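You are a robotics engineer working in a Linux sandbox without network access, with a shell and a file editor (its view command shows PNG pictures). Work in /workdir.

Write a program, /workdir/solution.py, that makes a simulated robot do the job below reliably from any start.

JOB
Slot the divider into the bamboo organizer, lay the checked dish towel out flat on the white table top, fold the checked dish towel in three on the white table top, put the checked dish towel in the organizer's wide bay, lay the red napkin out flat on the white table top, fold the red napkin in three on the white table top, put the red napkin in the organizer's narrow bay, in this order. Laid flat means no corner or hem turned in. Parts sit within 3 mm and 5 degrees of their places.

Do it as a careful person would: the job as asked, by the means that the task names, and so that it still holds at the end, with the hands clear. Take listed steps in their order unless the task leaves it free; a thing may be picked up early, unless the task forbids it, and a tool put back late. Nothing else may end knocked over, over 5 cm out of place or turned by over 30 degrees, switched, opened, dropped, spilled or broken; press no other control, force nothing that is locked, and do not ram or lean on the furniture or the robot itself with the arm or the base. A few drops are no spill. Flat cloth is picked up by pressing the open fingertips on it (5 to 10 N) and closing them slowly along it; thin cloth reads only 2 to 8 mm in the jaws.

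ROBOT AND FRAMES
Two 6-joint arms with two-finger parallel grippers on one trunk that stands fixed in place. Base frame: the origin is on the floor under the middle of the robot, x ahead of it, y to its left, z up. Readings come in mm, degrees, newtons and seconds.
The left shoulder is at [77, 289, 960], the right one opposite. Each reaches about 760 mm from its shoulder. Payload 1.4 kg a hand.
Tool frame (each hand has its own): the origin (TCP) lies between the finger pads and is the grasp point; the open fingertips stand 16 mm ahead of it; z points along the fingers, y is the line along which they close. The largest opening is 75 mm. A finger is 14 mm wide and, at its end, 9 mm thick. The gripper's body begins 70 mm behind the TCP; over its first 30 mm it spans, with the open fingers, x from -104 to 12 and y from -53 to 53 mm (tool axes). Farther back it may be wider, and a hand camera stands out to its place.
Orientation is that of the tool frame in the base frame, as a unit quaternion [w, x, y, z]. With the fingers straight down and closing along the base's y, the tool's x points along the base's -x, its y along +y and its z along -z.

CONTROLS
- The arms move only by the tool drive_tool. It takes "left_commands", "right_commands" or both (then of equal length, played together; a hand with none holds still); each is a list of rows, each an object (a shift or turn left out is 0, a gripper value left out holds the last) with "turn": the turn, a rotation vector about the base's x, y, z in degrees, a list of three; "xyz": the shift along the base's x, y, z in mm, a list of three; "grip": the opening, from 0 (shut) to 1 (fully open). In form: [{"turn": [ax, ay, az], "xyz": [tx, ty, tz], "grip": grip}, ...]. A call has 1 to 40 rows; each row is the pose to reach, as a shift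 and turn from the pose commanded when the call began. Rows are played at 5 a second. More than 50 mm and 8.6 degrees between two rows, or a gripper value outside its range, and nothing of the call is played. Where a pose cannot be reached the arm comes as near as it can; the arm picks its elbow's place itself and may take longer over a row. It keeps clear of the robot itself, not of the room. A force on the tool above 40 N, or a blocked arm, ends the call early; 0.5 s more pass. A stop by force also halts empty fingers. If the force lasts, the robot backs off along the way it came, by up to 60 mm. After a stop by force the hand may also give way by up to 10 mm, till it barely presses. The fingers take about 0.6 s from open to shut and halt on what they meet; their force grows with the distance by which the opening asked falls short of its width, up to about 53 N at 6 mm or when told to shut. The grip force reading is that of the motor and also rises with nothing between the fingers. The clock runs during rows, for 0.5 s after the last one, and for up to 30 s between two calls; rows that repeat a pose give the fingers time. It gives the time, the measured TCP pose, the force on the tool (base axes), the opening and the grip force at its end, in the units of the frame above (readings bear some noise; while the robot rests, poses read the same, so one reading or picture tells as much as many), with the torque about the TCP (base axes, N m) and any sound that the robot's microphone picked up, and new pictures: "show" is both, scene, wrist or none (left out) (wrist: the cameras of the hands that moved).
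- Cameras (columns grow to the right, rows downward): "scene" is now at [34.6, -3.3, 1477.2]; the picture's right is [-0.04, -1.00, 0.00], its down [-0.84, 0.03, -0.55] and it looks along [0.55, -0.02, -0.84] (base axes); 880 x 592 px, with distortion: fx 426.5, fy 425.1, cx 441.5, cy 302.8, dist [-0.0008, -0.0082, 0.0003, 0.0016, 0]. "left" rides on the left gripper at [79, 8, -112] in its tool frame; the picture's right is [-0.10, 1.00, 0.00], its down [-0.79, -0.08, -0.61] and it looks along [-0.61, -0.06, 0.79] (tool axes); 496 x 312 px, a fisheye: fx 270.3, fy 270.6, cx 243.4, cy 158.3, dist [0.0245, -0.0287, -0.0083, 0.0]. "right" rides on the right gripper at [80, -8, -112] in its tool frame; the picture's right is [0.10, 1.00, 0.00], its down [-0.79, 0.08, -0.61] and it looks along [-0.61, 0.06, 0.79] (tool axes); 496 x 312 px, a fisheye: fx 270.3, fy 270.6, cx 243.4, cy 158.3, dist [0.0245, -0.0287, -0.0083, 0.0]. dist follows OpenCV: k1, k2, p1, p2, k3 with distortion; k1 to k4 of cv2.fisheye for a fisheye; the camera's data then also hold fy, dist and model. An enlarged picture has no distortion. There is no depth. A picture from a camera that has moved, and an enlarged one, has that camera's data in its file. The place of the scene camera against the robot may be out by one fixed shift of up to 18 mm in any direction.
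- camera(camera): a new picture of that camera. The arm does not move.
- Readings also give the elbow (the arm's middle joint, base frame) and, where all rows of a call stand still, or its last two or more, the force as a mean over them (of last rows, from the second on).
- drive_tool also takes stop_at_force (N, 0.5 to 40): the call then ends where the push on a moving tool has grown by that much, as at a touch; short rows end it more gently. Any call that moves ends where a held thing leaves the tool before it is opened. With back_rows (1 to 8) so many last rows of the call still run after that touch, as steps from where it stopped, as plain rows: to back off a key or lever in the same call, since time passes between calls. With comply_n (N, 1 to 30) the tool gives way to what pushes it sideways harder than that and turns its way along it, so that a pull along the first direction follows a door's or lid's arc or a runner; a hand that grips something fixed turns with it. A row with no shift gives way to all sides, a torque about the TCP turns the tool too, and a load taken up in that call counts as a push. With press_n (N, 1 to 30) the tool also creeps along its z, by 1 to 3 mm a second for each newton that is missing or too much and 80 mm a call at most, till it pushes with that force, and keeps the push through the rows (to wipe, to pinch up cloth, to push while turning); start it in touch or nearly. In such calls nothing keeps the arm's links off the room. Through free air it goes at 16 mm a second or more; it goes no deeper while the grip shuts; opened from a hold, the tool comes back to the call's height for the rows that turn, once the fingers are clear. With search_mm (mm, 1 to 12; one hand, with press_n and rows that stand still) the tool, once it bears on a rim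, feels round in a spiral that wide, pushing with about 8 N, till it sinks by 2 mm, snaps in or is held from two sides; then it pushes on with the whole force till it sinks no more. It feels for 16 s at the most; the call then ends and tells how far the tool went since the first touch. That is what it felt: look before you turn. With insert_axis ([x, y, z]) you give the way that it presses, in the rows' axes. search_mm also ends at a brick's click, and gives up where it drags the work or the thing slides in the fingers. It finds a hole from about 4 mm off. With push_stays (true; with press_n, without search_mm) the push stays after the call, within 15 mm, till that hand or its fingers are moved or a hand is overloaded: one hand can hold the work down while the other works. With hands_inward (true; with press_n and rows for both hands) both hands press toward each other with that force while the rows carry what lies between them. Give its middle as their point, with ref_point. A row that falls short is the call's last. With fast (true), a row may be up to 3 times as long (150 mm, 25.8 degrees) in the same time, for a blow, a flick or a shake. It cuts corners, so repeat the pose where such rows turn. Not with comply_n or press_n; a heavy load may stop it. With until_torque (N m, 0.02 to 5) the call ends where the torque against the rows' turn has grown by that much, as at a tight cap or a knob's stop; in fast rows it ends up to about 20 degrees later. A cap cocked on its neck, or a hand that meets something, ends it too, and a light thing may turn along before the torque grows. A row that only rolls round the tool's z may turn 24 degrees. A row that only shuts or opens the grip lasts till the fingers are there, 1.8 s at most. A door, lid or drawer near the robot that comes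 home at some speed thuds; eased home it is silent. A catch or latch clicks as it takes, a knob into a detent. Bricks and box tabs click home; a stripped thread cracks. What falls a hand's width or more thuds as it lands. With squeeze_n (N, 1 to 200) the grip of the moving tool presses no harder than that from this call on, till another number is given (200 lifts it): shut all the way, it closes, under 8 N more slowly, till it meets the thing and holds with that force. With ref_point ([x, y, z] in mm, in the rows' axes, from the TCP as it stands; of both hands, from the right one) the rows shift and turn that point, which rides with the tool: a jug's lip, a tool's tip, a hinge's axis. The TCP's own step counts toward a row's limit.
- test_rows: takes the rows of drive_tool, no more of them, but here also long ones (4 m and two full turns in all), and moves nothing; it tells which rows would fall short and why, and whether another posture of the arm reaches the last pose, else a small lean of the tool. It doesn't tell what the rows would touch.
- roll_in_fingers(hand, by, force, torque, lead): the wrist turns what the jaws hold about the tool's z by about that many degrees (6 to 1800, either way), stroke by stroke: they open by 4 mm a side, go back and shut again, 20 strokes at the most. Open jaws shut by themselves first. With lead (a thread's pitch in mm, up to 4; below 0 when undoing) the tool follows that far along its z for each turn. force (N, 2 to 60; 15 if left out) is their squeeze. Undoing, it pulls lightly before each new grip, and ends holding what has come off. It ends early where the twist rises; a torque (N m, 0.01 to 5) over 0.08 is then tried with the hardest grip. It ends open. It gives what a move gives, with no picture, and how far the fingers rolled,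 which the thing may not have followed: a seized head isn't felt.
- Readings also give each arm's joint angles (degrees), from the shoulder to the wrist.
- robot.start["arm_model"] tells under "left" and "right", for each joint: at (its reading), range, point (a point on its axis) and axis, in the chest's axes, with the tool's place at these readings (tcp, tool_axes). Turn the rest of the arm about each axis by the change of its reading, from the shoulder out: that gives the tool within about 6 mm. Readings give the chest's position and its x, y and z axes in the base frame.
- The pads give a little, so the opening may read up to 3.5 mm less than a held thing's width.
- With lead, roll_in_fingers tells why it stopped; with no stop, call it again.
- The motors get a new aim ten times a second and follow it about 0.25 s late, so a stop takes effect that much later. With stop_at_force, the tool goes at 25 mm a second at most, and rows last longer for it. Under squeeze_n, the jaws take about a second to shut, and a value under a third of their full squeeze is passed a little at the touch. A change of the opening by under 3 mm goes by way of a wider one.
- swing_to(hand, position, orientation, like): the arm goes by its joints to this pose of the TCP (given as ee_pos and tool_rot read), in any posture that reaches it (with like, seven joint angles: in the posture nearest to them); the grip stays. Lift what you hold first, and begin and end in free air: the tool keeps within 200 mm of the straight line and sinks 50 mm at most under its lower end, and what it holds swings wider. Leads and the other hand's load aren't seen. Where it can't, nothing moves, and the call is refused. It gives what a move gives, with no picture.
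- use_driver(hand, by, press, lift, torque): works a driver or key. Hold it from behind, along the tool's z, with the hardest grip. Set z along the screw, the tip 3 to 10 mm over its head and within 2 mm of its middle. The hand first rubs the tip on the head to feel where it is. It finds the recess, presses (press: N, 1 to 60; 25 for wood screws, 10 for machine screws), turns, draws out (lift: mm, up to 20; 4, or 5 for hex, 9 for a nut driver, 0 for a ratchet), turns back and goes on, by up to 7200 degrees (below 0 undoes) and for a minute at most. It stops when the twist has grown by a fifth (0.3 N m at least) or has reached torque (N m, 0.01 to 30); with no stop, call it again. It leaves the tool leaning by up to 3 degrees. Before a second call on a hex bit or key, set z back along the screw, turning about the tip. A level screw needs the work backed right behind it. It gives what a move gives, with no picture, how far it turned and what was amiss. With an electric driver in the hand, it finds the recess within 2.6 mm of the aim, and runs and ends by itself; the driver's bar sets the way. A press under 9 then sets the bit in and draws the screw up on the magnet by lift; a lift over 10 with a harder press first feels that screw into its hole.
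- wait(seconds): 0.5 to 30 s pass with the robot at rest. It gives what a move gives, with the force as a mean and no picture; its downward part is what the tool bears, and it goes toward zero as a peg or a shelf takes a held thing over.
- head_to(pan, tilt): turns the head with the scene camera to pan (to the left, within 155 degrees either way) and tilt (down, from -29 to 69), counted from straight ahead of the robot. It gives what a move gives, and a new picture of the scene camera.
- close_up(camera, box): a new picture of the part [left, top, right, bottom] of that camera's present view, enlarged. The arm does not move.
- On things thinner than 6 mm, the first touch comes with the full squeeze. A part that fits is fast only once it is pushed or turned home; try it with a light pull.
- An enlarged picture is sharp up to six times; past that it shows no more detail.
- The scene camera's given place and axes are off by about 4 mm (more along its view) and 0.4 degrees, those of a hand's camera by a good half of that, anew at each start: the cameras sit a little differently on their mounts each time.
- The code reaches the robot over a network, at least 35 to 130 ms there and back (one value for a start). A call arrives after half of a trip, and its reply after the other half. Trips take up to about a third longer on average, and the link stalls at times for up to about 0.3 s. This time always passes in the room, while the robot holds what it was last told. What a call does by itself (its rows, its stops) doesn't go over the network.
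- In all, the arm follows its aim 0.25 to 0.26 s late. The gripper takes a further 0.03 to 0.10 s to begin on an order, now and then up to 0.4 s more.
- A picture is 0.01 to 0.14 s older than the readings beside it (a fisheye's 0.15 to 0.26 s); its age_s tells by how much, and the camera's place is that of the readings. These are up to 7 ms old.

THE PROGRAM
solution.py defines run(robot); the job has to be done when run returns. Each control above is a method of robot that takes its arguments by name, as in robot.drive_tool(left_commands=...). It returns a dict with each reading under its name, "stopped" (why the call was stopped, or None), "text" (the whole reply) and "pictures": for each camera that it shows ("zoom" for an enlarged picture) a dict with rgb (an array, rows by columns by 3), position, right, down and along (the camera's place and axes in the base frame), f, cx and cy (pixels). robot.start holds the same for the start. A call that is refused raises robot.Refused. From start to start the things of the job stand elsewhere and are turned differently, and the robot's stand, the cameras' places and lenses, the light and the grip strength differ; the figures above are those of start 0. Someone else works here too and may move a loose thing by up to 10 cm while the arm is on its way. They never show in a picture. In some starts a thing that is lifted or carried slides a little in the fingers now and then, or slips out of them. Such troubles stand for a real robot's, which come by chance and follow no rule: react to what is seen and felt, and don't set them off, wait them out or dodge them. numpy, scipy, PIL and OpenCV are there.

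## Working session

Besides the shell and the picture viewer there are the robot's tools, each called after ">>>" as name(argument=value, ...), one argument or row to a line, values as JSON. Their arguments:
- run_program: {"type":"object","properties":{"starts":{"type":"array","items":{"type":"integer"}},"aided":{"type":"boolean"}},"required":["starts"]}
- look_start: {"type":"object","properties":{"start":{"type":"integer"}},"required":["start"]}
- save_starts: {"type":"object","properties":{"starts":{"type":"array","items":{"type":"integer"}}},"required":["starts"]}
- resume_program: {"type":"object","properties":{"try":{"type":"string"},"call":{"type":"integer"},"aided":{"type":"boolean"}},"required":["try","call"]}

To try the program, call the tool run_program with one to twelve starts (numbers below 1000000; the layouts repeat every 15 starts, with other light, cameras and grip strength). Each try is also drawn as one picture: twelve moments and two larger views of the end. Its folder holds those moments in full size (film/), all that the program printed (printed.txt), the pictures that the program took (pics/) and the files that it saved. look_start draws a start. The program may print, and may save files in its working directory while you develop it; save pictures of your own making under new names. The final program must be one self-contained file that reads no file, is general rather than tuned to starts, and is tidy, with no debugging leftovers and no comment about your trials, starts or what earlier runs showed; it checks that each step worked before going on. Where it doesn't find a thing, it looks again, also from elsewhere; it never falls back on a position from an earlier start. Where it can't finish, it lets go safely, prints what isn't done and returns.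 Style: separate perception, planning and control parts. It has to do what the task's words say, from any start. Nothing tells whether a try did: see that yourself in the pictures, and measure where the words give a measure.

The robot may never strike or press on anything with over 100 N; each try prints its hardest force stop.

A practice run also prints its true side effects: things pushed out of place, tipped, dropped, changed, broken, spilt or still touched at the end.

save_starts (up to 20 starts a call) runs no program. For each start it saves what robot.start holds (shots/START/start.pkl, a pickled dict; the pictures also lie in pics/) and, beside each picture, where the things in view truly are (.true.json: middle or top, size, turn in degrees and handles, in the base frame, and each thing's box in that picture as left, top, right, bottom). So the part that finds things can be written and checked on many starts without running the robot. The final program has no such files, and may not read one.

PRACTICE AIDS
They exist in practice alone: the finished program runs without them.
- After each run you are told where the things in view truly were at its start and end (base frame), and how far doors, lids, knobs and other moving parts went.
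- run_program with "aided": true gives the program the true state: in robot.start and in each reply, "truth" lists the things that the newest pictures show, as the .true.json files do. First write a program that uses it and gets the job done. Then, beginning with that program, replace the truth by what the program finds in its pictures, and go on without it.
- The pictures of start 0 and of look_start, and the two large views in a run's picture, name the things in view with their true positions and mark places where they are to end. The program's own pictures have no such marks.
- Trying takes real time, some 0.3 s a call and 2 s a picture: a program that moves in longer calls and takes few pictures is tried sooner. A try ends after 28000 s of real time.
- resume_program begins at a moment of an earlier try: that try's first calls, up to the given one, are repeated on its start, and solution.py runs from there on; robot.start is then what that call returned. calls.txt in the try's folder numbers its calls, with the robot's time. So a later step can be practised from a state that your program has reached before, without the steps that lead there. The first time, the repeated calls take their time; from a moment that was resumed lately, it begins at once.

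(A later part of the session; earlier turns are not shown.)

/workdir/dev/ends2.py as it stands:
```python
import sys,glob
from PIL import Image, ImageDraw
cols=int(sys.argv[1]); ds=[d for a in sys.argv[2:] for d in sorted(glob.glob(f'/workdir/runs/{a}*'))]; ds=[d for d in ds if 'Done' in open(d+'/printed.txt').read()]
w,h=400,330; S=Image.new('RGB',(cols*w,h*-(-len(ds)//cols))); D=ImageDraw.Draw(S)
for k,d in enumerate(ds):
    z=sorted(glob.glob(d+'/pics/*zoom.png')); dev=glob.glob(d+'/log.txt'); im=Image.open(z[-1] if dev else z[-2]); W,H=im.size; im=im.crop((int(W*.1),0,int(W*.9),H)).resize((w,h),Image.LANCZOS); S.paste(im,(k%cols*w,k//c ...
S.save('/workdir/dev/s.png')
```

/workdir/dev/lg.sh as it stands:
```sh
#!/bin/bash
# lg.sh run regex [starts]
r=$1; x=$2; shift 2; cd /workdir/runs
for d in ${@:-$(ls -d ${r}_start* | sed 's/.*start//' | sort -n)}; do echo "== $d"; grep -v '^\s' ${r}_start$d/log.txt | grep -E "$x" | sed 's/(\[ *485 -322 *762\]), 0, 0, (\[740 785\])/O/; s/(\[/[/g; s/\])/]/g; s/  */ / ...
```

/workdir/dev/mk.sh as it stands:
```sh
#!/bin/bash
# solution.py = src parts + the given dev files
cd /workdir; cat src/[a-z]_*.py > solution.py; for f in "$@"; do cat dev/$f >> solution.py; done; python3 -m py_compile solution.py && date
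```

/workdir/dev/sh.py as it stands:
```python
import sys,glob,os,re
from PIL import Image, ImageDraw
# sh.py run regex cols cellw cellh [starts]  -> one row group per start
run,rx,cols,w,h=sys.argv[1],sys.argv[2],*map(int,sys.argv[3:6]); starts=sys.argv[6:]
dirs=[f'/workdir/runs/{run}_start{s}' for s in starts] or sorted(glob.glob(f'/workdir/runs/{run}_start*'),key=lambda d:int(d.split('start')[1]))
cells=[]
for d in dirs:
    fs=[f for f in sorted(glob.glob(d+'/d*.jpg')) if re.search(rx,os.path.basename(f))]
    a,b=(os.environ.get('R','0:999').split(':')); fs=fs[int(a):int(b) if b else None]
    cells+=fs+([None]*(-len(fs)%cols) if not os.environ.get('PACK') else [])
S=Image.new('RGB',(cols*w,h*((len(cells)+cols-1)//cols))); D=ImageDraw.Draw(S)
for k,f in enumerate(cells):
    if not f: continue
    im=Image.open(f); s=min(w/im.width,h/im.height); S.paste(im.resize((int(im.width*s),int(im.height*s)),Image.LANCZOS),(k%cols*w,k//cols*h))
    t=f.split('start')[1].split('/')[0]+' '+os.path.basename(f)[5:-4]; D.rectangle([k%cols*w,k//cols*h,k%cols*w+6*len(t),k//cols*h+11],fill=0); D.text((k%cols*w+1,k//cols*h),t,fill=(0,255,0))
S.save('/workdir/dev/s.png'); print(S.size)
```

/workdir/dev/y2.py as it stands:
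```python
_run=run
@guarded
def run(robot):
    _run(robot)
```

View /workdir/dev/s.png

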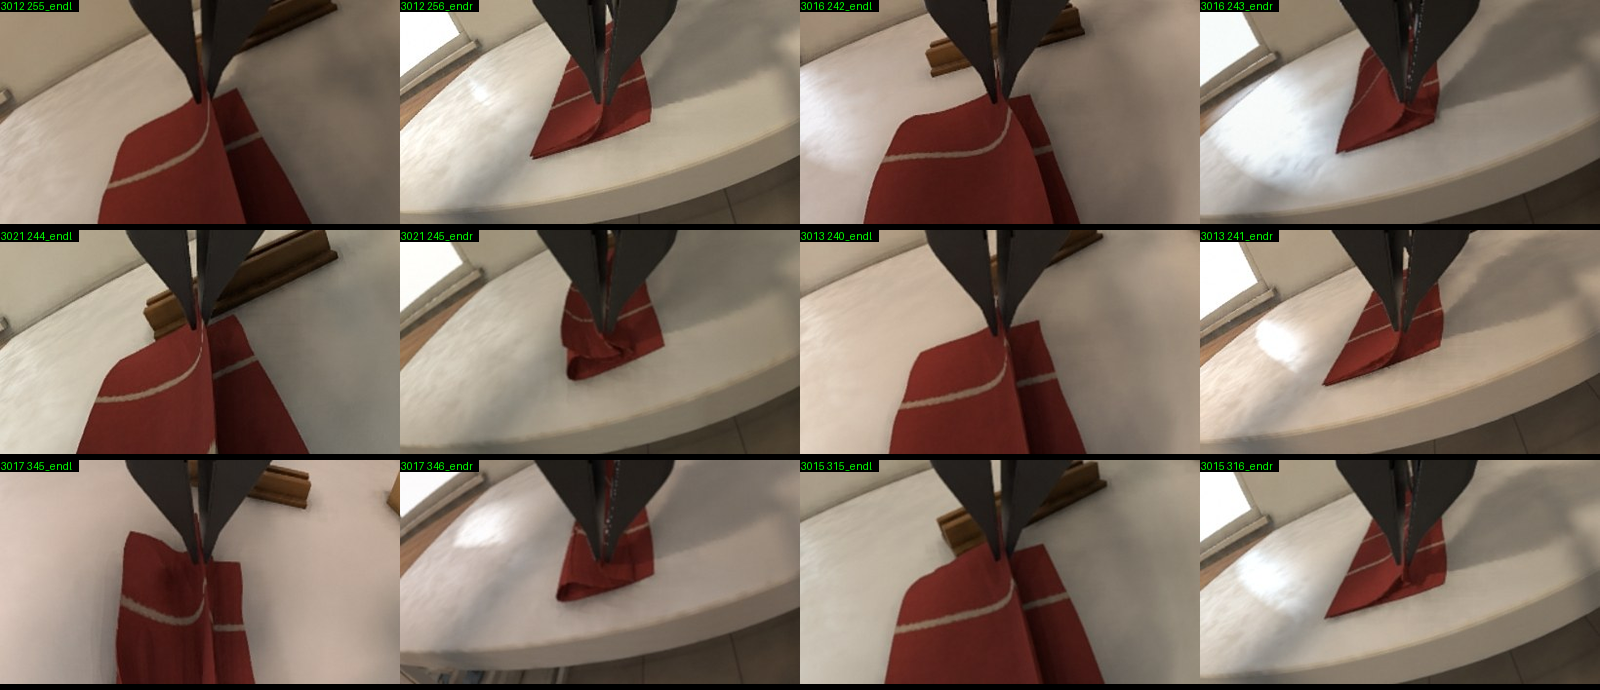

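```bash
cd /workdir; dev/mk.sh dbg.py y2.py; rm -rf runs/04[0-5]*/pics runs/05[0-4]*/pics runs/05[0-4]*/film
```

```text
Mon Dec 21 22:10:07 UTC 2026
```

>>> run_program(
  starts=[3022,3023,3024,3025,3026,3027,3028,3029,3030,3031],
)

```text
start 3022: the program ran to its end; ended at 496 s after 333 calls; force stops 0; side effects: none; picture: runs/059_start3022/film.png
truly, at the start (base frame, mm): bamboo divider middle [704.0, -12.0, 772.0], turned -117.0 degrees; checked dish towel middle [470.0, 49.0, 759.0]; white table top top [635.0, -22.0, 740.0], turned 90.0 degrees; organizer's wide bay top [485.0, -261.0, 744.0], turned 0.0 degrees; red napkin middle [466.0, 353.0, 762.0]; organizer's narrow bay top [485.0, -407.0, 744.0], turned 0.0 degrees; bamboo organizer middle [485.0, -322.0, 762.0], turned 0.0 degrees
truly, at the end (base frame, mm): bamboo divider middle [484.0, -346.0, 771.0], turned 180.0 degrees; checked dish towel middle [480.0, -264.0, 748.0]; white table top top [635.0, -22.0, 740.0], turned 90.0 degrees; organizer's wide bay top [484.0, -261.0, 744.0], turned 0.0 degrees; red napkin middle [490.0, -407.0, 746.0]; organizer's narrow bay top [484.0, -407.0, 744.0], turned 0.0 degrees; bamboo organizer middle [484.0, -322.0, 762.0], turned 0.0 degrees
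Done: the divider is in its slot, and both cloths lie folded in their bays.

start 3023: the program ran to its end; ended at 469 s after 320 calls; force stops 0; side effects: none; picture: runs/059_start3023/film.png
truly, at the start (base frame, mm): bamboo divider middle [615.0, 18.0, 772.0], turned -88.0 degrees; checked dish towel middle [470.0, 49.0, 759.0]; white table top top [635.0, -22.0, 740.0], turned 90.0 degrees; organizer's wide bay top [485.0, -261.0, 744.0], turned 0.0 degrees; red napkin middle [466.0, 353.0, 762.0]; organizer's narrow bay top [485.0, -407.0, 744.0], turned 0.0 degrees; bamboo organizer middle [485.0, -322.0, 762.0], turned 0.0 degrees; slotted rest middle [615.0, 18.0, 751.0], turned -88.0 degrees
truly, at the end (base frame, mm): bamboo divider middle [484.0, -345.0, 771.0], turned -180.0 degrees; checked dish towel middle [474.0, -260.0, 749.0]; white table top top [635.0, -22.0, 740.0], turned 90.0 degrees; organizer's wide bay top [484.0, -261.0, 744.0], turned 0.0 degrees; red napkin middle [490.0, -407.0, 748.0]; organizer's narrow bay top [484.0, -407.0, 744.0], turned 0.0 degrees; bamboo organizer middle [484.0, -322.0, 762.0], turned 0.0 degrees
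Done: the divider is in its slot, and both cloths lie folded in their bays.

start 3024: the program ran to its end; ended at 484 s after 320 calls; force stops 0; side effects: none; picture: runs/059_start3024/film.png
truly, at the start (base frame, mm): bamboo divider middle [628.0, 69.0, 772.0], turned -102.0 degrees; checked dish towel middle [470.0, 50.0, 759.0]; white table top top [635.0, -22.0, 740.0], turned 90.0 degrees; organizer's wide bay top [485.0, -260.0, 744.0], turned 0.0 degrees; red napkin middle [466.0, 354.0, 762.0]; organizer's narrow bay top [485.0, -406.0, 744.0], turned 0.0 degrees; bamboo organizer middle [485.0, -322.0, 762.0], turned 0.0 degrees; slotted rest middle [628.0, 69.0, 751.0], turned -102.0 degrees
truly, at the end (base frame, mm): bamboo divider middle [484.0, -345.0, 771.0], turned -180.0 degrees; checked dish towel middle [484.0, -259.0, 748.0]; white table top top [635.0, -22.0, 740.0], turned 90.0 degrees; organizer's wide bay top [484.0, -260.0, 744.0], turned 0.0 degrees; red napkin middle [489.0, -408.0, 747.0]; organizer's narrow bay top [484.0, -406.0, 744.0], turned 0.0 degrees; bamboo organizer middle [484.0, -322.0, 762.0], turned 0.0 degrees
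Done: the divider is in its slot, and both cloths lie folded in their bays.

start 3025: the program ran to its end; ended at 457 s after 305 calls; force stops 0; side effects: none; picture: runs/059_start3025/film.png
truly, at the start (base frame, mm): bamboo divider middle [620.0, 13.0, 772.0], turned -94.0 degrees; checked dish towel middle [470.0, 49.0, 759.0]; white table top top [635.0, -22.0, 740.0], turned 90.0 degrees; organizer's wide bay top [485.0, -261.0, 744.0], turned 0.0 degrees; red napkin middle [466.0, 353.0, 762.0]; organizer's narrow bay top [485.0, -407.0, 744.0], turned 0.0 degrees; bamboo organizer middle [485.0, -322.0, 762.0], turned 0.0 degrees; slotted rest middle [620.0, 13.0, 751.0], turned -94.0 degrees
truly, at the end (base frame, mm): bamboo divider middle [484.0, -345.0, 771.0], turned 180.0 degrees; checked dish towel middle [485.0, -258.0, 747.0]; white table top top [635.0, -22.0, 740.0], turned 90.0 degrees; organizer's wide bay top [484.0, -261.0, 744.0], turned 0.0 degrees; red napkin middle [485.0, -410.0, 746.0]; organizer's narrow bay top [484.0, -407.0, 744.0], turned 0.0 degrees; bamboo organizer middle [484.0, -322.0, 762.0], turned 0.0 degrees
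Done: the divider is in its slot, and both cloths lie folded in their bays.

start 3026: the program ran to its end; ended at 448 s after 306 calls; force stops 0; side effects: none; picture: runs/059_start3026/film.png
truly, at the start (base frame, mm): bamboo divider middle [722.0, -64.0, 772.0], turned -88.0 degrees; checked dish towel middle [470.0, 49.0, 759.0]; white table top top [635.0, -22.0, 740.0], turned 90.0 degrees; organizer's wide bay top [485.0, -261.0, 744.0], turned 0.0 degrees; red napkin middle [466.0, 353.0, 762.0]; organizer's narrow bay top [485.0, -407.0, 744.0], turned 0.0 degrees; bamboo organizer middle [485.0, -322.0, 762.0], turned 0.0 degrees
truly, at the end (base frame, mm): bamboo divider middle [484.0, -344.0, 771.0], turned 180.0 degrees; checked dish towel middle [479.0, -258.0, 747.0]; white table top top [635.0, -22.0, 740.0], turned 90.0 degrees; organizer's wide bay top [485.0, -260.0, 744.0], turned 0.0 degrees; red napkin middle [490.0, -407.0, 746.0]; organizer's narrow bay top [484.0, -406.0, 744.0], turned 0.0 degrees; bamboo organizer middle [484.0, -322.0, 762.0], turned 0.0 degrees
Done: the divider is in its slot, and both cloths lie folded in their bays.

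start 3027: the program ran to its end; ended at 494 s after 326 calls; force stops 0; side effects: none; picture: runs/059_start3027/film.png
truly, at the start (base frame, mm): bamboo divider middle [657.0, -8.0, 772.0], turned -93.0 degrees; checked dish towel middle [470.0, 50.0, 759.0]; white table top top [635.0, -22.0, 740.0], turned 90.0 degrees; organizer's wide bay top [485.0, -260.0, 744.0], turned 0.0 degrees; red napkin middle [466.0, 354.0, 762.0]; organizer's narrow bay top [485.0, -406.0, 744.0], turned 0.0 degrees; bamboo organizer middle [485.0, -322.0, 762.0], turned 0.0 degrees; slotted rest middle [657.0, -8.0, 751.0], turned -93.0 degrees
truly, at the end (base frame, mm): bamboo divider middle [484.0, -345.0, 771.0], turned 180.0 degrees; checked dish towel middle [488.0, -257.0, 747.0]; white table top top [635.0, -22.0, 740.0], turned 90.0 degrees; organizer's wide bay top [485.0, -260.0, 744.0], turned 0.0 degrees; red napkin middle [502.0, -410.0, 747.0]; organizer's narrow bay top [484.0, -406.0, 744.0], turned 0.0 degrees; bamboo organizer middle [484.0, -322.0, 762.0], turned 0.0 degrees
Done: the divider is in its slot, and both cloths lie folded in their bays.

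start 3028: the program ran to its end; ended at 447 s after 319 calls; force stops 0; side effects: none; picture: runs/059_start3028/film.png
truly, at the start (base frame, mm): bamboo divider middle [693.0, 2.0, 772.0], turned -64.0 degrees; checked dish towel middle [470.0, 50.0, 759.0]; white table top top [635.0, -22.0, 740.0], turned 90.0 degrees; organizer's wide bay top [485.0, -260.0, 744.0], turned 0.0 degrees; red napkin middle [466.0, 354.0, 762.0]; organizer's narrow bay top [485.0, -406.0, 744.0], turned 0.0 degrees; bamboo organizer middle [485.0, -322.0, 762.0], turned 0.0 degrees; slotted rest middle [693.0, 2.0, 751.0], turned -64.0 degrees
truly, at the end (base frame, mm): bamboo divider middle [483.0, -345.0, 771.0], turned 180.0 degrees; checked dish towel middle [484.0, -258.0, 747.0]; white table top top [635.0, -22.0, 740.0], turned 90.0 degrees; organizer's wide bay top [484.0, -260.0, 744.0], turned 0.0 degrees; red napkin middle [484.0, -403.0, 746.0]; organizer's narrow bay top [484.0, -406.0, 744.0], turned 0.0 degrees; bamboo organizer middle [484.0, -322.0, 762.0], turned 0.0 degrees
Done: the divider is in its slot, and both cloths lie folded in their bays.

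start 3029: the program ran to its end; ended at 540 s after 376 calls; force stops 0; side effects: none; picture: runs/059_start3029/film.png
truly, at the start (base frame, mm): bamboo divider middle [673.0, -45.0, 772.0], turned -90.0 degrees; checked dish towel middle [470.0, 49.0, 759.0]; white table top top [635.0, -22.0, 740.0], turned 90.0 degrees; organizer's wide bay top [485.0, -261.0, 744.0], turned 0.0 degrees; red napkin middle [466.0, 353.0, 762.0]; organizer's narrow bay top [485.0, -407.0, 744.0], turned 0.0 degrees; bamboo organizer middle [485.0, -322.0, 762.0], turned 0.0 degrees; slotted rest middle [673.0, -45.0, 751.0], turned -90.0 degrees
truly, at the end (base frame, mm): bamboo divider middle [482.0, -347.0, 771.0], turned -179.0 degrees; checked dish towel middle [488.0, -258.0, 748.0]; white table top top [635.0, -22.0, 740.0], turned 90.0 degrees; organizer's wide bay top [480.0, -262.0, 744.0], turned 1.0 degrees; red napkin middle [488.0, -412.0, 746.0]; organizer's narrow bay top [482.0, -408.0, 744.0], turned 1.0 degrees; bamboo organizer middle [481.0, -323.0, 762.0], turned 1.0 degrees
Done: the divider is in its slot, and both cloths lie folded in their bays.

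start 3030: the program ran to its end; ended at 2133 s after 1373 calls; force stops 1, the hardest at 40 N; side effects: none; picture: runs/059_start3030/film.png
truly, at the start (base frame, mm): bamboo divider middle [633.0, 25.0, 772.0], turned -69.0 degrees; checked dish towel middle [470.0, 50.0, 759.0]; white table top top [635.0, -22.0, 740.0], turned 90.0 degrees; organizer's wide bay top [485.0, -260.0, 744.0], turned 0.0 degrees; red napkin middle [466.0, 354.0, 762.0]; organizer's narrow bay top [485.0, -406.0, 744.0], turned 0.0 degrees; bamboo organizer middle [485.0, -322.0, 762.0], turned 0.0 degrees; slotted rest middle [633.0, 25.0, 751.0], turned -69.0 degrees
truly, at the end (base frame, mm): bamboo divider middle [485.0, -345.0, 771.0], turned 180.0 degrees; checked dish towel middle [506.0, -262.0, 752.0]; white table top top [635.0, -22.0, 740.0], turned 90.0 degrees; organizer's wide bay top [485.0, -260.0, 744.0], turned 0.0 degrees; red napkin middle [488.0, -401.0, 748.0]; organizer's narrow bay top [485.0, -406.0, 744.0], turned 0.0 degrees; bamboo organizer middle [485.0, -322.0, 762.0], turned 0.0 degrees
Done: the divider is in its slot, and both cloths lie folded in their bays.

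start 3031: the program ran to its end; ended at 443 s after 295 calls; force stops 0; side effects: none; picture: runs/059_start3031/film.png
truly, at the start (base frame, mm): bamboo divider middle [677.0, 41.0, 772.0], turned -92.0 degrees; checked dish towel middle [470.0, 49.0, 759.0]; white table top top [635.0, -22.0, 740.0], turned 90.0 degrees; organizer's wide bay top [485.0, -261.0, 744.0], turned 0.0 degrees; red napkin middle [466.0, 353.0, 762.0]; organizer's narrow bay top [485.0, -407.0, 744.0], turned 0.0 degrees; bamboo organizer middle [485.0, -322.0, 762.0], turned 0.0 degrees
truly, at the end (base frame, mm): bamboo divider middle [484.0, -345.0, 771.0], turned 180.0 degrees; checked dish towel middle [489.0, -260.0, 747.0]; white table top top [635.0, -22.0, 740.0], turned 90.0 degrees; organizer's wide bay top [485.0, -261.0, 744.0], turned 0.0 degrees; red napkin middle [492.0, -408.0, 747.0]; organizer's narrow bay top [485.0, -407.0, 744.0], turned 0.0 degrees; bamboo organizer middle [485.0, -322.0, 762.0], turned 0.0 degrees
Done: the divider is in its slot, and both cloths lie folded in their bays.
```

```bash
cd /workdir; python3 dev/ends2.py 4 059_; W=130 dev/lg.sh 059 'SETBACK|in bay|hanging| ! ' 3022 3023 3024 3025 3026 3027 3028 3029 3031
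```

```text
== 3022
[162 t=242] ! stopped in row 13 (right hand): the held thing left the tool; the commanded pose is now the measured one
[166 t=249] hanging 245.93 bite 20.0
[188 t=278] in bay 15.73 14.0 15.45 4.58 [0. 0.]
[309 t=464] hanging 222.8 bite 20.2
[331 t=495] in bay 31.54 20.5 25.97 13.86 [0. 0.]
== 3023
[183 t=265] hanging 248.78 bite 20.0
[205 t=293] in bay 15.97 23.48 12.35 -2.26 [0. 0.]
[265 t=391] ! right hand out of reach, approached as far as the arm can: row 3 (row 3: the arm would meet the other arm; short by 
[292 t=432] ! stopped in row 14 (right hand): the held thing left the tool; the commanded pose is now the measured one
[296 t=433] hanging 225.06 bite 20.0
[318 t=468] in bay 33.16 12.23 26.1 4.65 [0. 0.]
== 3024
[185 t=285] hanging 249.97 bite 20.0
[207 t=313] in bay 17.09 8.84 18.26 8.59 [0. 0.]
[292 t=451] ! stopped in row 13 (right hand): the held thing left the tool; the commanded pose is now the measured one
[296 t=453] hanging 222.46 bite 20.54
[318 t=483] in bay 30.17 22.83 25.3 14.6 [0. 0.]
== 3025
[172 t=254] hanging 249.16 bite 20.0
[194 t=284] in bay 16.1 12.97 11.59 9.5 [0. 0.]
[281 t=424] hanging 217.96 bite 25.04
[303 t=455] in bay 25.71 24.42 24.35 7.76 [0. 0.]
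== 3026
[169 t=251] ! stopped in row 14 (right hand): the held thing left the tool; the commanded pose is now the measured one
[173 t=253] hanging 239.39 bite 22.61
[195 t=281] in bay 16.1 20.03 16.9 9.79 [0. 0.]
[282 t=417] hanging 216.85 bite 26.15
[304 t=447] in bay 31.18 22.02 24.63 14.18 [0. 0.]
== 3027
[168 t=249] hanging 244.45 bite 20.0
[190 t=279] in bay 19.48 13.3 14.85 12.38 [0. 0.]
[298 t=461] ! stopped in row 15 (right hand): the held thing left the tool; the commanded pose is now the measured one
[302 t=462] hanging 221.32 bite 21.68
[324 t=493] in bay 44.36 8.58 24.51 3.77 [0. 0.]
== 3028
[171 t=236] hanging 249.01 bite 20.0
[193 t=264] in bay 16.13 17.93 15.78 9.72 [0. 0.]
[295 t=417] hanging 222.47 bite 20.53
[317 t=446] in bay 25.48 27.31 24.9 17.4 [0. 0.]
== 3029
[178 t=246] hanging 247.38 bite 20.0
[200 t=274] in bay 23.0 8.41 18.6 10.91 [0. 0.]
[352 t=511] hanging 222.12 bite 20.88
[374 t=540] in bay 30.97 20.34 26.06 4.32 [0. 0.]
== 3031
[161 t=235] hanging 246.69 bite 20.0
[183 t=264] in bay 19.44 12.21 13.65 10.15 [0. 0.]
[271 t=411] hanging 220.2 bite 22.8
[293 t=442] in bay 32.66 19.37 24.02 12.2 [0. 0.]
```

View /workdir/dev/s.png

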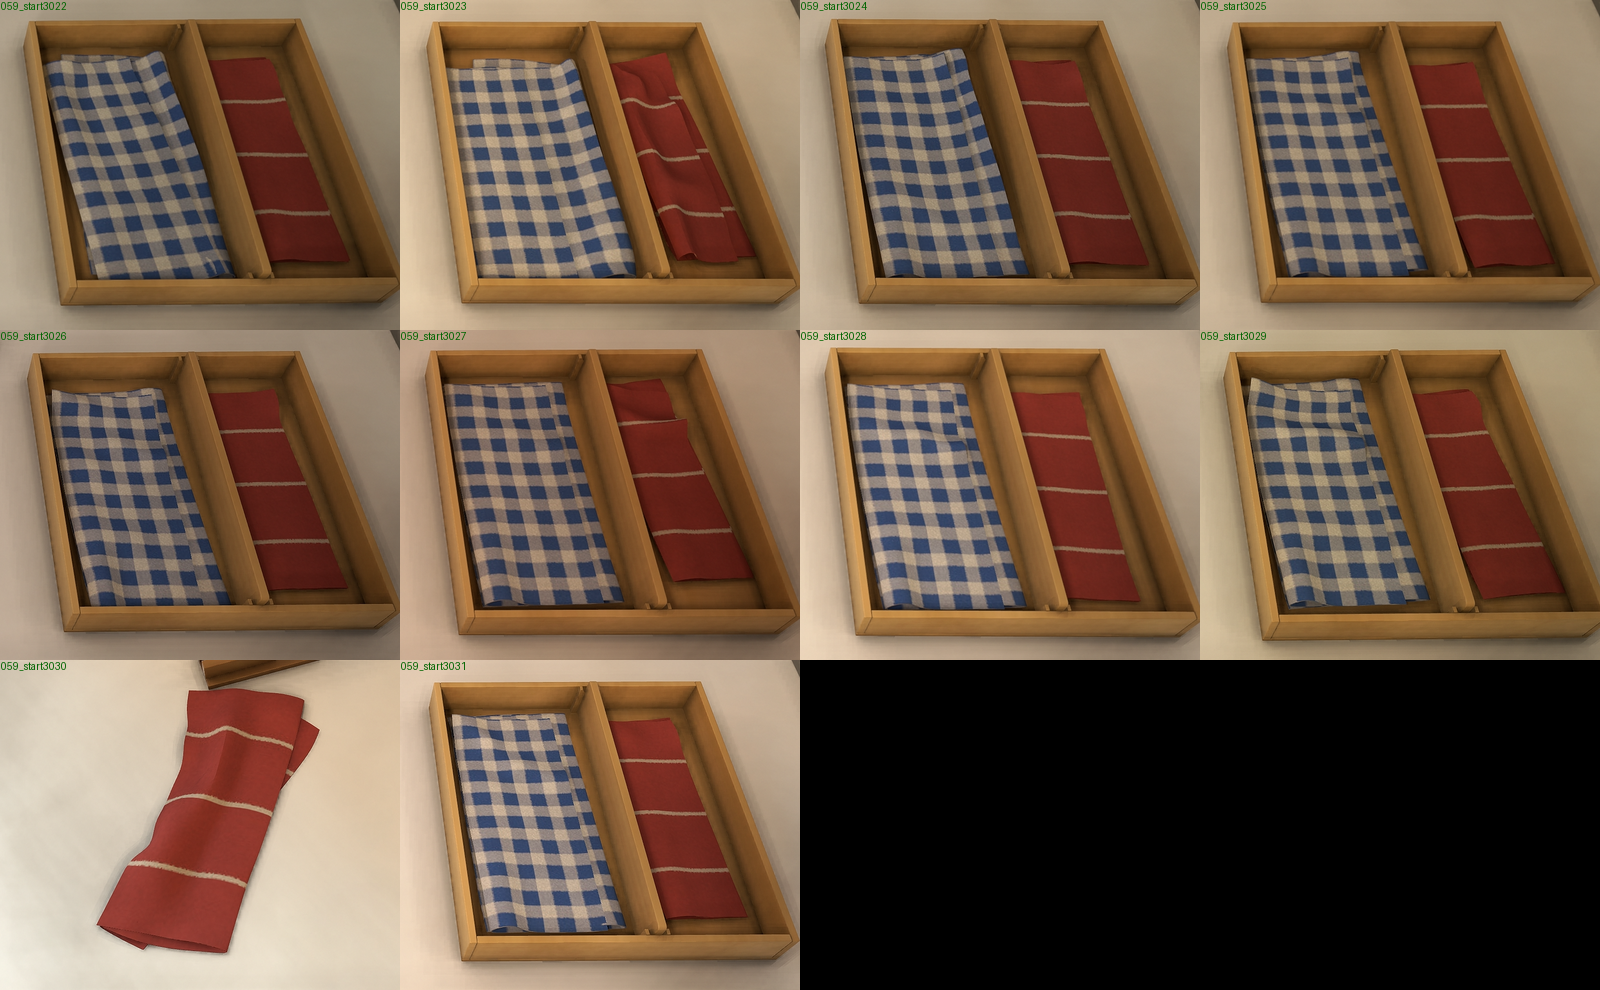

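```bash
cd /workdir; W=190 dev/lg.sh 059 'SETBACK|in bay|hanging| ! |fold \{|pinched|end \{|keep|clamped|swing' 3030 | head -120
```

```text
== 3030
[87 t=110] keep s0
[135 t=182] ! right hand out of reach, approached as far as the arm can: row 15 (row 15: the arm would meet the other arm; short by 10.0 mm and 1.0 degrees)
[136 t=182] ! right hand out of reach, approached as far as the arm can: row 1 (row 1: the arm would meet the other arm; short by 22.0 mm and 2.0 degrees)
[137 t=184] ! right hand out of reach, approached as far as the arm can: row 1 (row 1: the arm would meet the other arm; short by 9.0 mm and 1.0 degrees)
[138 t=184] ! right hand out of reach, approached as far as the arm can: row 1 (row 1: the arm would meet the other arm; short by 22.0 mm and 3.0 degrees)
[139 t=185] ! right hand out of reach, approached as far as the arm can: row 1 (row 1: the arm would meet the other arm; short by 11.0 mm and 1.0 degrees)
[140 t=186] ! right hand out of reach, approached as far as the arm can: row 1 (row 1: the arm would meet the other arm; short by 9.0 mm and 1.0 degrees)
[152 t=199] ! left hand out of reach, approached as far as the arm can: row 2 (row 2: the arm would meet the other arm; short by 7.0 mm and 0.0 degrees)
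[153 t=200] ! left hand out of reach, approached as far as the arm can: row 1 (row 1: the arm would meet the other arm; short by 15.0 mm and 0.0 degrees)
[154 t=202] ! left hand out of reach, approached as far as the arm can: row 3 (row 3: the arm would meet the other arm; short by 15.0 mm and 1.0 degrees)
[155 t=202] ! left hand out of reach, approached as far as the arm can: row 1 (row 1: the arm would meet the other arm; short by 33.0 mm and 2.0 degrees)
[155 t=202] SETBACK drive_tool was refused: row 1 steps farther than a row can; nothing moved
[155 t=202] swing back left
[156 t=203] ! left hand out of reach, approached as far as the arm can: row 1 (row 1: the arm would meet the other arm; short by 12.0 mm and 0.0 degrees)
[157 t=204] ! left hand out of reach, approached as far as the arm can: row 1 (row 1: the arm would meet the other arm; short by 27.0 mm and 0.0 degrees)
[158 t=205] ! left hand out of reach, approached as far as the arm can: row 1 (row 1: the arm would meet the other arm; short by 42.0 mm and 0.0 degrees)
[158 t=205] SETBACK drive_tool was refused: row 1 steps farther than a row can; nothing moved
[159 t=207] swing back right
[160 t=208] ! right hand out of reach, approached as far as the arm can: row 3 (row 3: the arm can't take that pose from this posture; short by 8.0 mm and 0.0 degrees)
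[161 t=209] ! right hand out of reach, approached as far as the arm can: row 1 (row 1: the arm can't take that pose from this posture; short by 20.0 mm and 0.0 degrees)
[162 t=210] ! right hand out of reach, approached as far as the arm can: row 1 (row 1: the arm can't take that pose from this posture; short by 33.0 mm and 0.0 degrees)
[163 t=210] ! right hand out of reach, approached as far as the arm can: row 1 (row 1: the arm can't take that pose from this posture; short by 46.0 mm and 0.0 degrees)
[163 t=210] SETBACK drive_tool was refused: row 1 steps farther than a row can; nothing moved
[166 t=212] keep flatc
[166 t=212] fold {'left': ([554.7, 123. ], 0, (20.0)), 'right': ([315.8, 124.1], -15, (20.0))}
[177 t=236] pinched {'left': 2.8, 'right': 2.2}
[179 t=243] end {'left': ([553.3, -17. , 755.1], -17, 2.8), 'right': ([315.3, -18.1, 756.3], 27, 2.1)}
[187 t=251] keep foldc
[200 t=273] ! stopped in row 12 (right hand): the held thing left the tool; the commanded pose is now the measured one
[202 t=275] clamped 4.2
[204 t=275] hanging 227.29 bite 34.71
[226 t=308] in bay 37.1 -26.78 15.17 -4.11 [-17.1 0. ]
[238 t=322] in bay 24.67 -14.49 11.5 -3.82 [0. 0.]
[281 t=387] keep flatr
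[281 t=387] fold {'left': ([554.6, 135.3], -2, (26.0)), 'right': ([337. , 141.2], -2, (32.0))}
[293 t=414] pinched {'left': 2.5, 'right': 1.9}
[295 t=420] end {'left': ([550.9, 56.5, 754.8], 14, 2.5), 'right': ([336.1, 60. , 757.3], 29, 1.7)}
[550 t=821] SETBACK the arms find no way past each other
[550 t=821] swing back left
[552 t=826] swing back right
[598 t=898] SETBACK the red napkin does not lie flat
[897 t=1380] SETBACK the red napkin does not lie flat
[954 t=1468] ! stopped in row 10 (right hand): the force on the tool passed its limit at 40 N (the readings are from after the stop); the commanded pose is now the measured one [ 0. -0.7 1.5
[954 t=1468] SETBACK stopped in row 10 (right hand): the force on the tool passed its limit at 40 N (the readings are from after the stop); the commanded pose is now the measured one
[1253 t=1954] SETBACK the red napkin does not lie flat
[1306 t=2039] keep flatr
[1306 t=2039] fold {'left': ([545.7, 135.1], 2, (14.0)), 'right': ([331.9, 127.2], 2, (26.0))}
[1317 t=2062] pinched {'left': 2.2, 'right': 2.1}
[1319 t=2067] end {'left': ([550.5, 56.1, 754.8], -8, 2.2), 'right': ([334.1, 46.3, 755.3], 29, 2.1)}
[1327 t=2075] keep foldr
[1344 t=2102] clamped 2.8
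[1346 t=2102] hanging 204.62 bite 38.38
[1368 t=2132] in bay 26.99 17.63 25.3 11.04 [0. 0.]
```

```bash
cd /workdir; W=170 dev/lg.sh 059 '^\[(1[0-6][0-9]|2[89][0-9]|3[0-9][0-9]) .*(slide|match|edge|look)' 3030 | head -60; PACK=1 R=0:70 python3 dev/sh.py 059 'look|endl|endr|done' 10 160 150 3030
```

```text
== 3030
[107 t=134] look che cover 0.79 c [413.6 51.6] [226.2 338.3] yaw 1.15 slack inf fold 209.01 | true
[107 t=134] slide {'left': ([494.3, 192.7], [559.1, 238.3]), 'right': ([546. , -87.6], [ 558.9, -119.4])}
[113 t=144] match left [-2. -1.] 0.8 z 0.92 off [0.5 1.3]
[114 t=144] match right [-4. 1.] 0.95 z -4.09 off [ 3.9 -0.6]
[119 t=152] look che cover 0.98 c [438.9 61.5] [261.3 377.1] yaw 0.27 slack 15.4 fold 247.75 | true
[119 t=152] edge hang True
[119 t=152] slide {'left': ([513.7, 229.5], [518.1, 227.1]), 'right': ([ 515. , -103.8], [ 517.8, -108.1])}
[124 t=161] match left [-1. 2.] 0.97 z 1.59 off [ 0.5 -1.4]
[125 t=161] match right [-4. 1.] 0.95 z -3.66 off [ 4.1 -1.7]
[134 t=177] look che cover 1.02 c [433. 62.6] [266.7 382.2] yaw -0.99 slack 5.39 fold 252.85 | true
[134 t=177] slide {'left': ([ 320.3, -117.9], [ 316.7, -125.3]), 'right': ([ 554.5, -113. ], [ 558.9, -119.4])}
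[144 t=190] match left [0. 2.] 0.96 z -4.63 off [ 0.5 -0.8]
[145 t=190] match right [-5. 2.] 0.94 z -4.17 off [ 5.9 -1.4]
[166 t=212] look che cover 1.02 c [433. 59.7] [266.9 383.3] yaw -0.26 slack 4.97 fold 253.96 | true
[281 t=387] look red cover 1.0 c [441.7 98. ] [243.6 242.3] yaw -1.55 slack 2.44 fold 159.29 | true
[287 t=401] match left [ 3. -2.] 0.91 z 2.24 off [0.5 1.5]
[288 t=401] match right [-4. 2.] 0.95 z -7.78 off [9.1 2.3]
[302 t=427] look red cover 0.31 c [433. 77.5] [219.7 76.8] yaw -9.22 slack inf fold 27.33 | true
[305 t=427] look red cover 0.32 c [441.5 77.5] [207.8 77.3] yaw -9.95 slack inf fold 39.22 | true
[305 t=427] slide {'left': ([550.4, 94.4], [549.1, 209.1]), 'right': ([335.5, 110.5], [326.3, 209.2])}
[311 t=440] match left [-4. 3.] 0.91 z -1.78 off [ 5.6 -3.5]
[312 t=440] match right [-10. 7.] 0.91 z -7.96 off [ 9.4 -6.8]
[321 t=455] look red cover 0.34 c [439.9 184.7] [244.7 80.9] yaw -1.87 slack 165.39 fold 4.95 | true
[321 t=455] slide {'left': ([549.7, 201.8], [553. , 203.2]), 'right': ([338.9, 166.3], [330.6, -13.2])}
[326 t=465] match left [-3. -2.] 0.95 z 0.19 off [2.3 2.2]
[327 t=465] match right [-4. 5.] 0.97 z -8.91 off [ 4.4 -2.8]
[336 t=479] look red cover 0.32 c [448.4 147.8] [240.3 77.9] yaw 18.97 slack inf fold 9.96 | true
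[336 t=479] slide {'left': ([553.1, 160.5], [553.1, -16.2]), 'right': ([365.8, 86.7], [330.6, -13.2])}
[341 t=488] match left [-4. 1.] 0.96 z -0.55 off [ 4.1 -0.9]
[342 t=488] match right [-6. 4.] 0.93 z -6.63 off [ 6.2 -3.1]
[352 t=504] look red cover 0.32 c [447.5 14.7] [217.9 76.8] yaw -9.82 slack inf fold 29.12 | true
[352 t=504] slide {'left': ([352.9, 38.4], [331.8, 202.4]), 'right': ([564.8, 27.6], [563.5, 45.6])}
[357 t=514] match left [2. 3.] 0.94 z -2.43 off [-1.7 -2.7]
[358 t=514] match right [ 1. 12.] 0.84 z -7.78 off [ 5.1 -7. ]
[366 t=526] look red cover 0.33 c [453.2 78.3] [244. 80.4] yaw -23.66 slack 164.34 fold 6.83 | true
[366 t=526] slide {'left': ([350.3, 88.5], [330.3, -20.6]), 'right': ([542.7, 14.7], [545.7, 6. ])}
[371 t=536] match left [0. 1.] 0.95 z -1.69 off [-0.2 -0.2]
[372 t=536] match right [-5. 3.] 0.97 z -6.55 off [ 7.3 -0.1]
[381 t=549] look red cover 0.32 c [429.6 25.3] [226.5 77.3] yaw 1.33 slack inf fold 20.52 | true
[381 t=549] slide {'left': ([551.8, 54.7], [552.3, 207. ]), 'right': ([336. , 48.5], [327.3, 209.2])}
[386 t=559] match left [-1. 2.] 0.97 z -3.0 off [ 1.7 -4.4]
[387 t=559] match right [-1. 6.] 0.92 z -6.35 off [ 2.5 -1.2]
[396 t=574] look red cover 0.34 c [440.7 177.9] [245.5 80.8] yaw 1.49 slack inf fold 8.01 | true
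[396 t=574] slide {'left': ([342.6, 141.3], [330.3, -20.6])}
(1600, 1050)
```

View /workdir/dev/s.png

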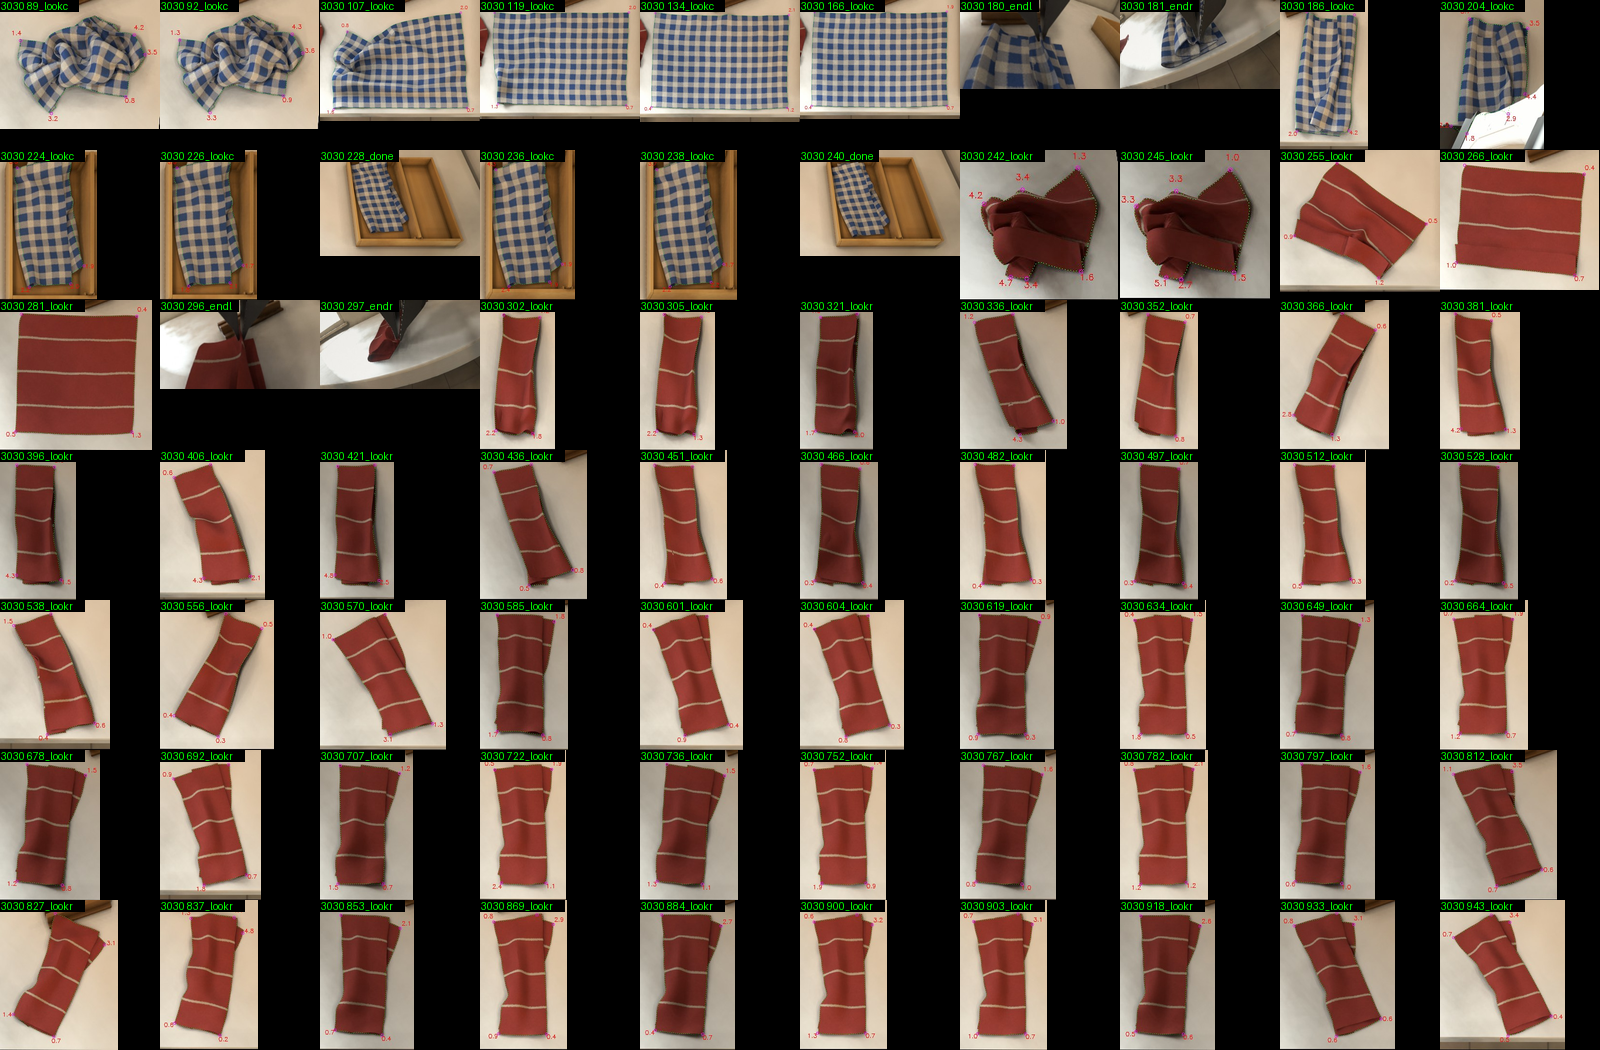

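```bash
cd /workdir; ls; ls src dev | head -150; wc -l src/*.py solution.py
```

```text
__pycache__
dev
pics
runs
shots
solution.py
src
src_old1
start0
dev:
al_1.pkl
al_26.pkl
al_28.pkl
al_3.pkl
al_48.pkl
al_7.pkl
an1.py
an2.py
an3.py
cal.pkl
cal.py
cal2.py
cal3.py
cal4.py
cal5.py
cal6.py
cal7.py
cl.py
ctl.py
dbg.py
divreach.py
e1.py
e2.py
e3.py
e4.py
e5.py
e6.py
e7.py
ed.py
ends.py
ends2.py
err_0_left.pkl
err_0_right.pkl
err_14_left.pkl
err_14_right.pkl
err_6_left.pkl
err_6_right.pkl
fin.sh
hp.py
kin.py
lg.sh
lib.py
m0.png
m1.png
m1.py
m2.png
m2.py
m3.py
m4.py
m5.py
m6.py
m7.py
mk.sh
mock.py
off.py
pl.py
pp.py
queue.txt
s.png
s1.png
s2.png
sh.py
sheet.py
show.sh
src_040
src_045
src_048
src_052
src_055
stw.py
t1.py
t10.py
t11.py
t12.py
t13.py
t14.py
t2.py
t20.py
t21.py
t22.py
t3.py
t30.py
t31.py
t32.py
t33.py
t34.py
t35.py
t36.py
t37.py
t38.py
t39.py
t4.py
t40.py
t41.py
t42.py
t43.py
t44.py
t45.py
t46.py
t47.py
t5.py
t50.py
t51.py
t53.py
t54.py
t6.py
t60.py
t61.py
t62.py
t63.py
t7.py
t8.py
t9.py
x1.py
x10.py
x11.py
x12.py
x2.py
x3.py
x4.py
x5.py
x6.py
x7.py
x8.py
x9.py
y1.py
y10.py
y11.py
y12.py
y13.py
y14.py
y2.py
y3.py
y4.py
y5.py
y6.py
y7.py
y8.py
y9.py
zc.py

src:
a_base.py
b_see.py
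c_plan.py
d_ctl.py
e_look.py
e_retry.py
f_div.py
   233 src/a_base.py
   549 src/b_see.py
   345 src/c_plan.py
   250 src/d_ctl.py
   200 src/e_look.py
    21 src/e_retry.py
   152 src/f_div.py
   199 src/g_cloth.py
    19 src/h_run.py
  2057 solution.py
  4025 total
```

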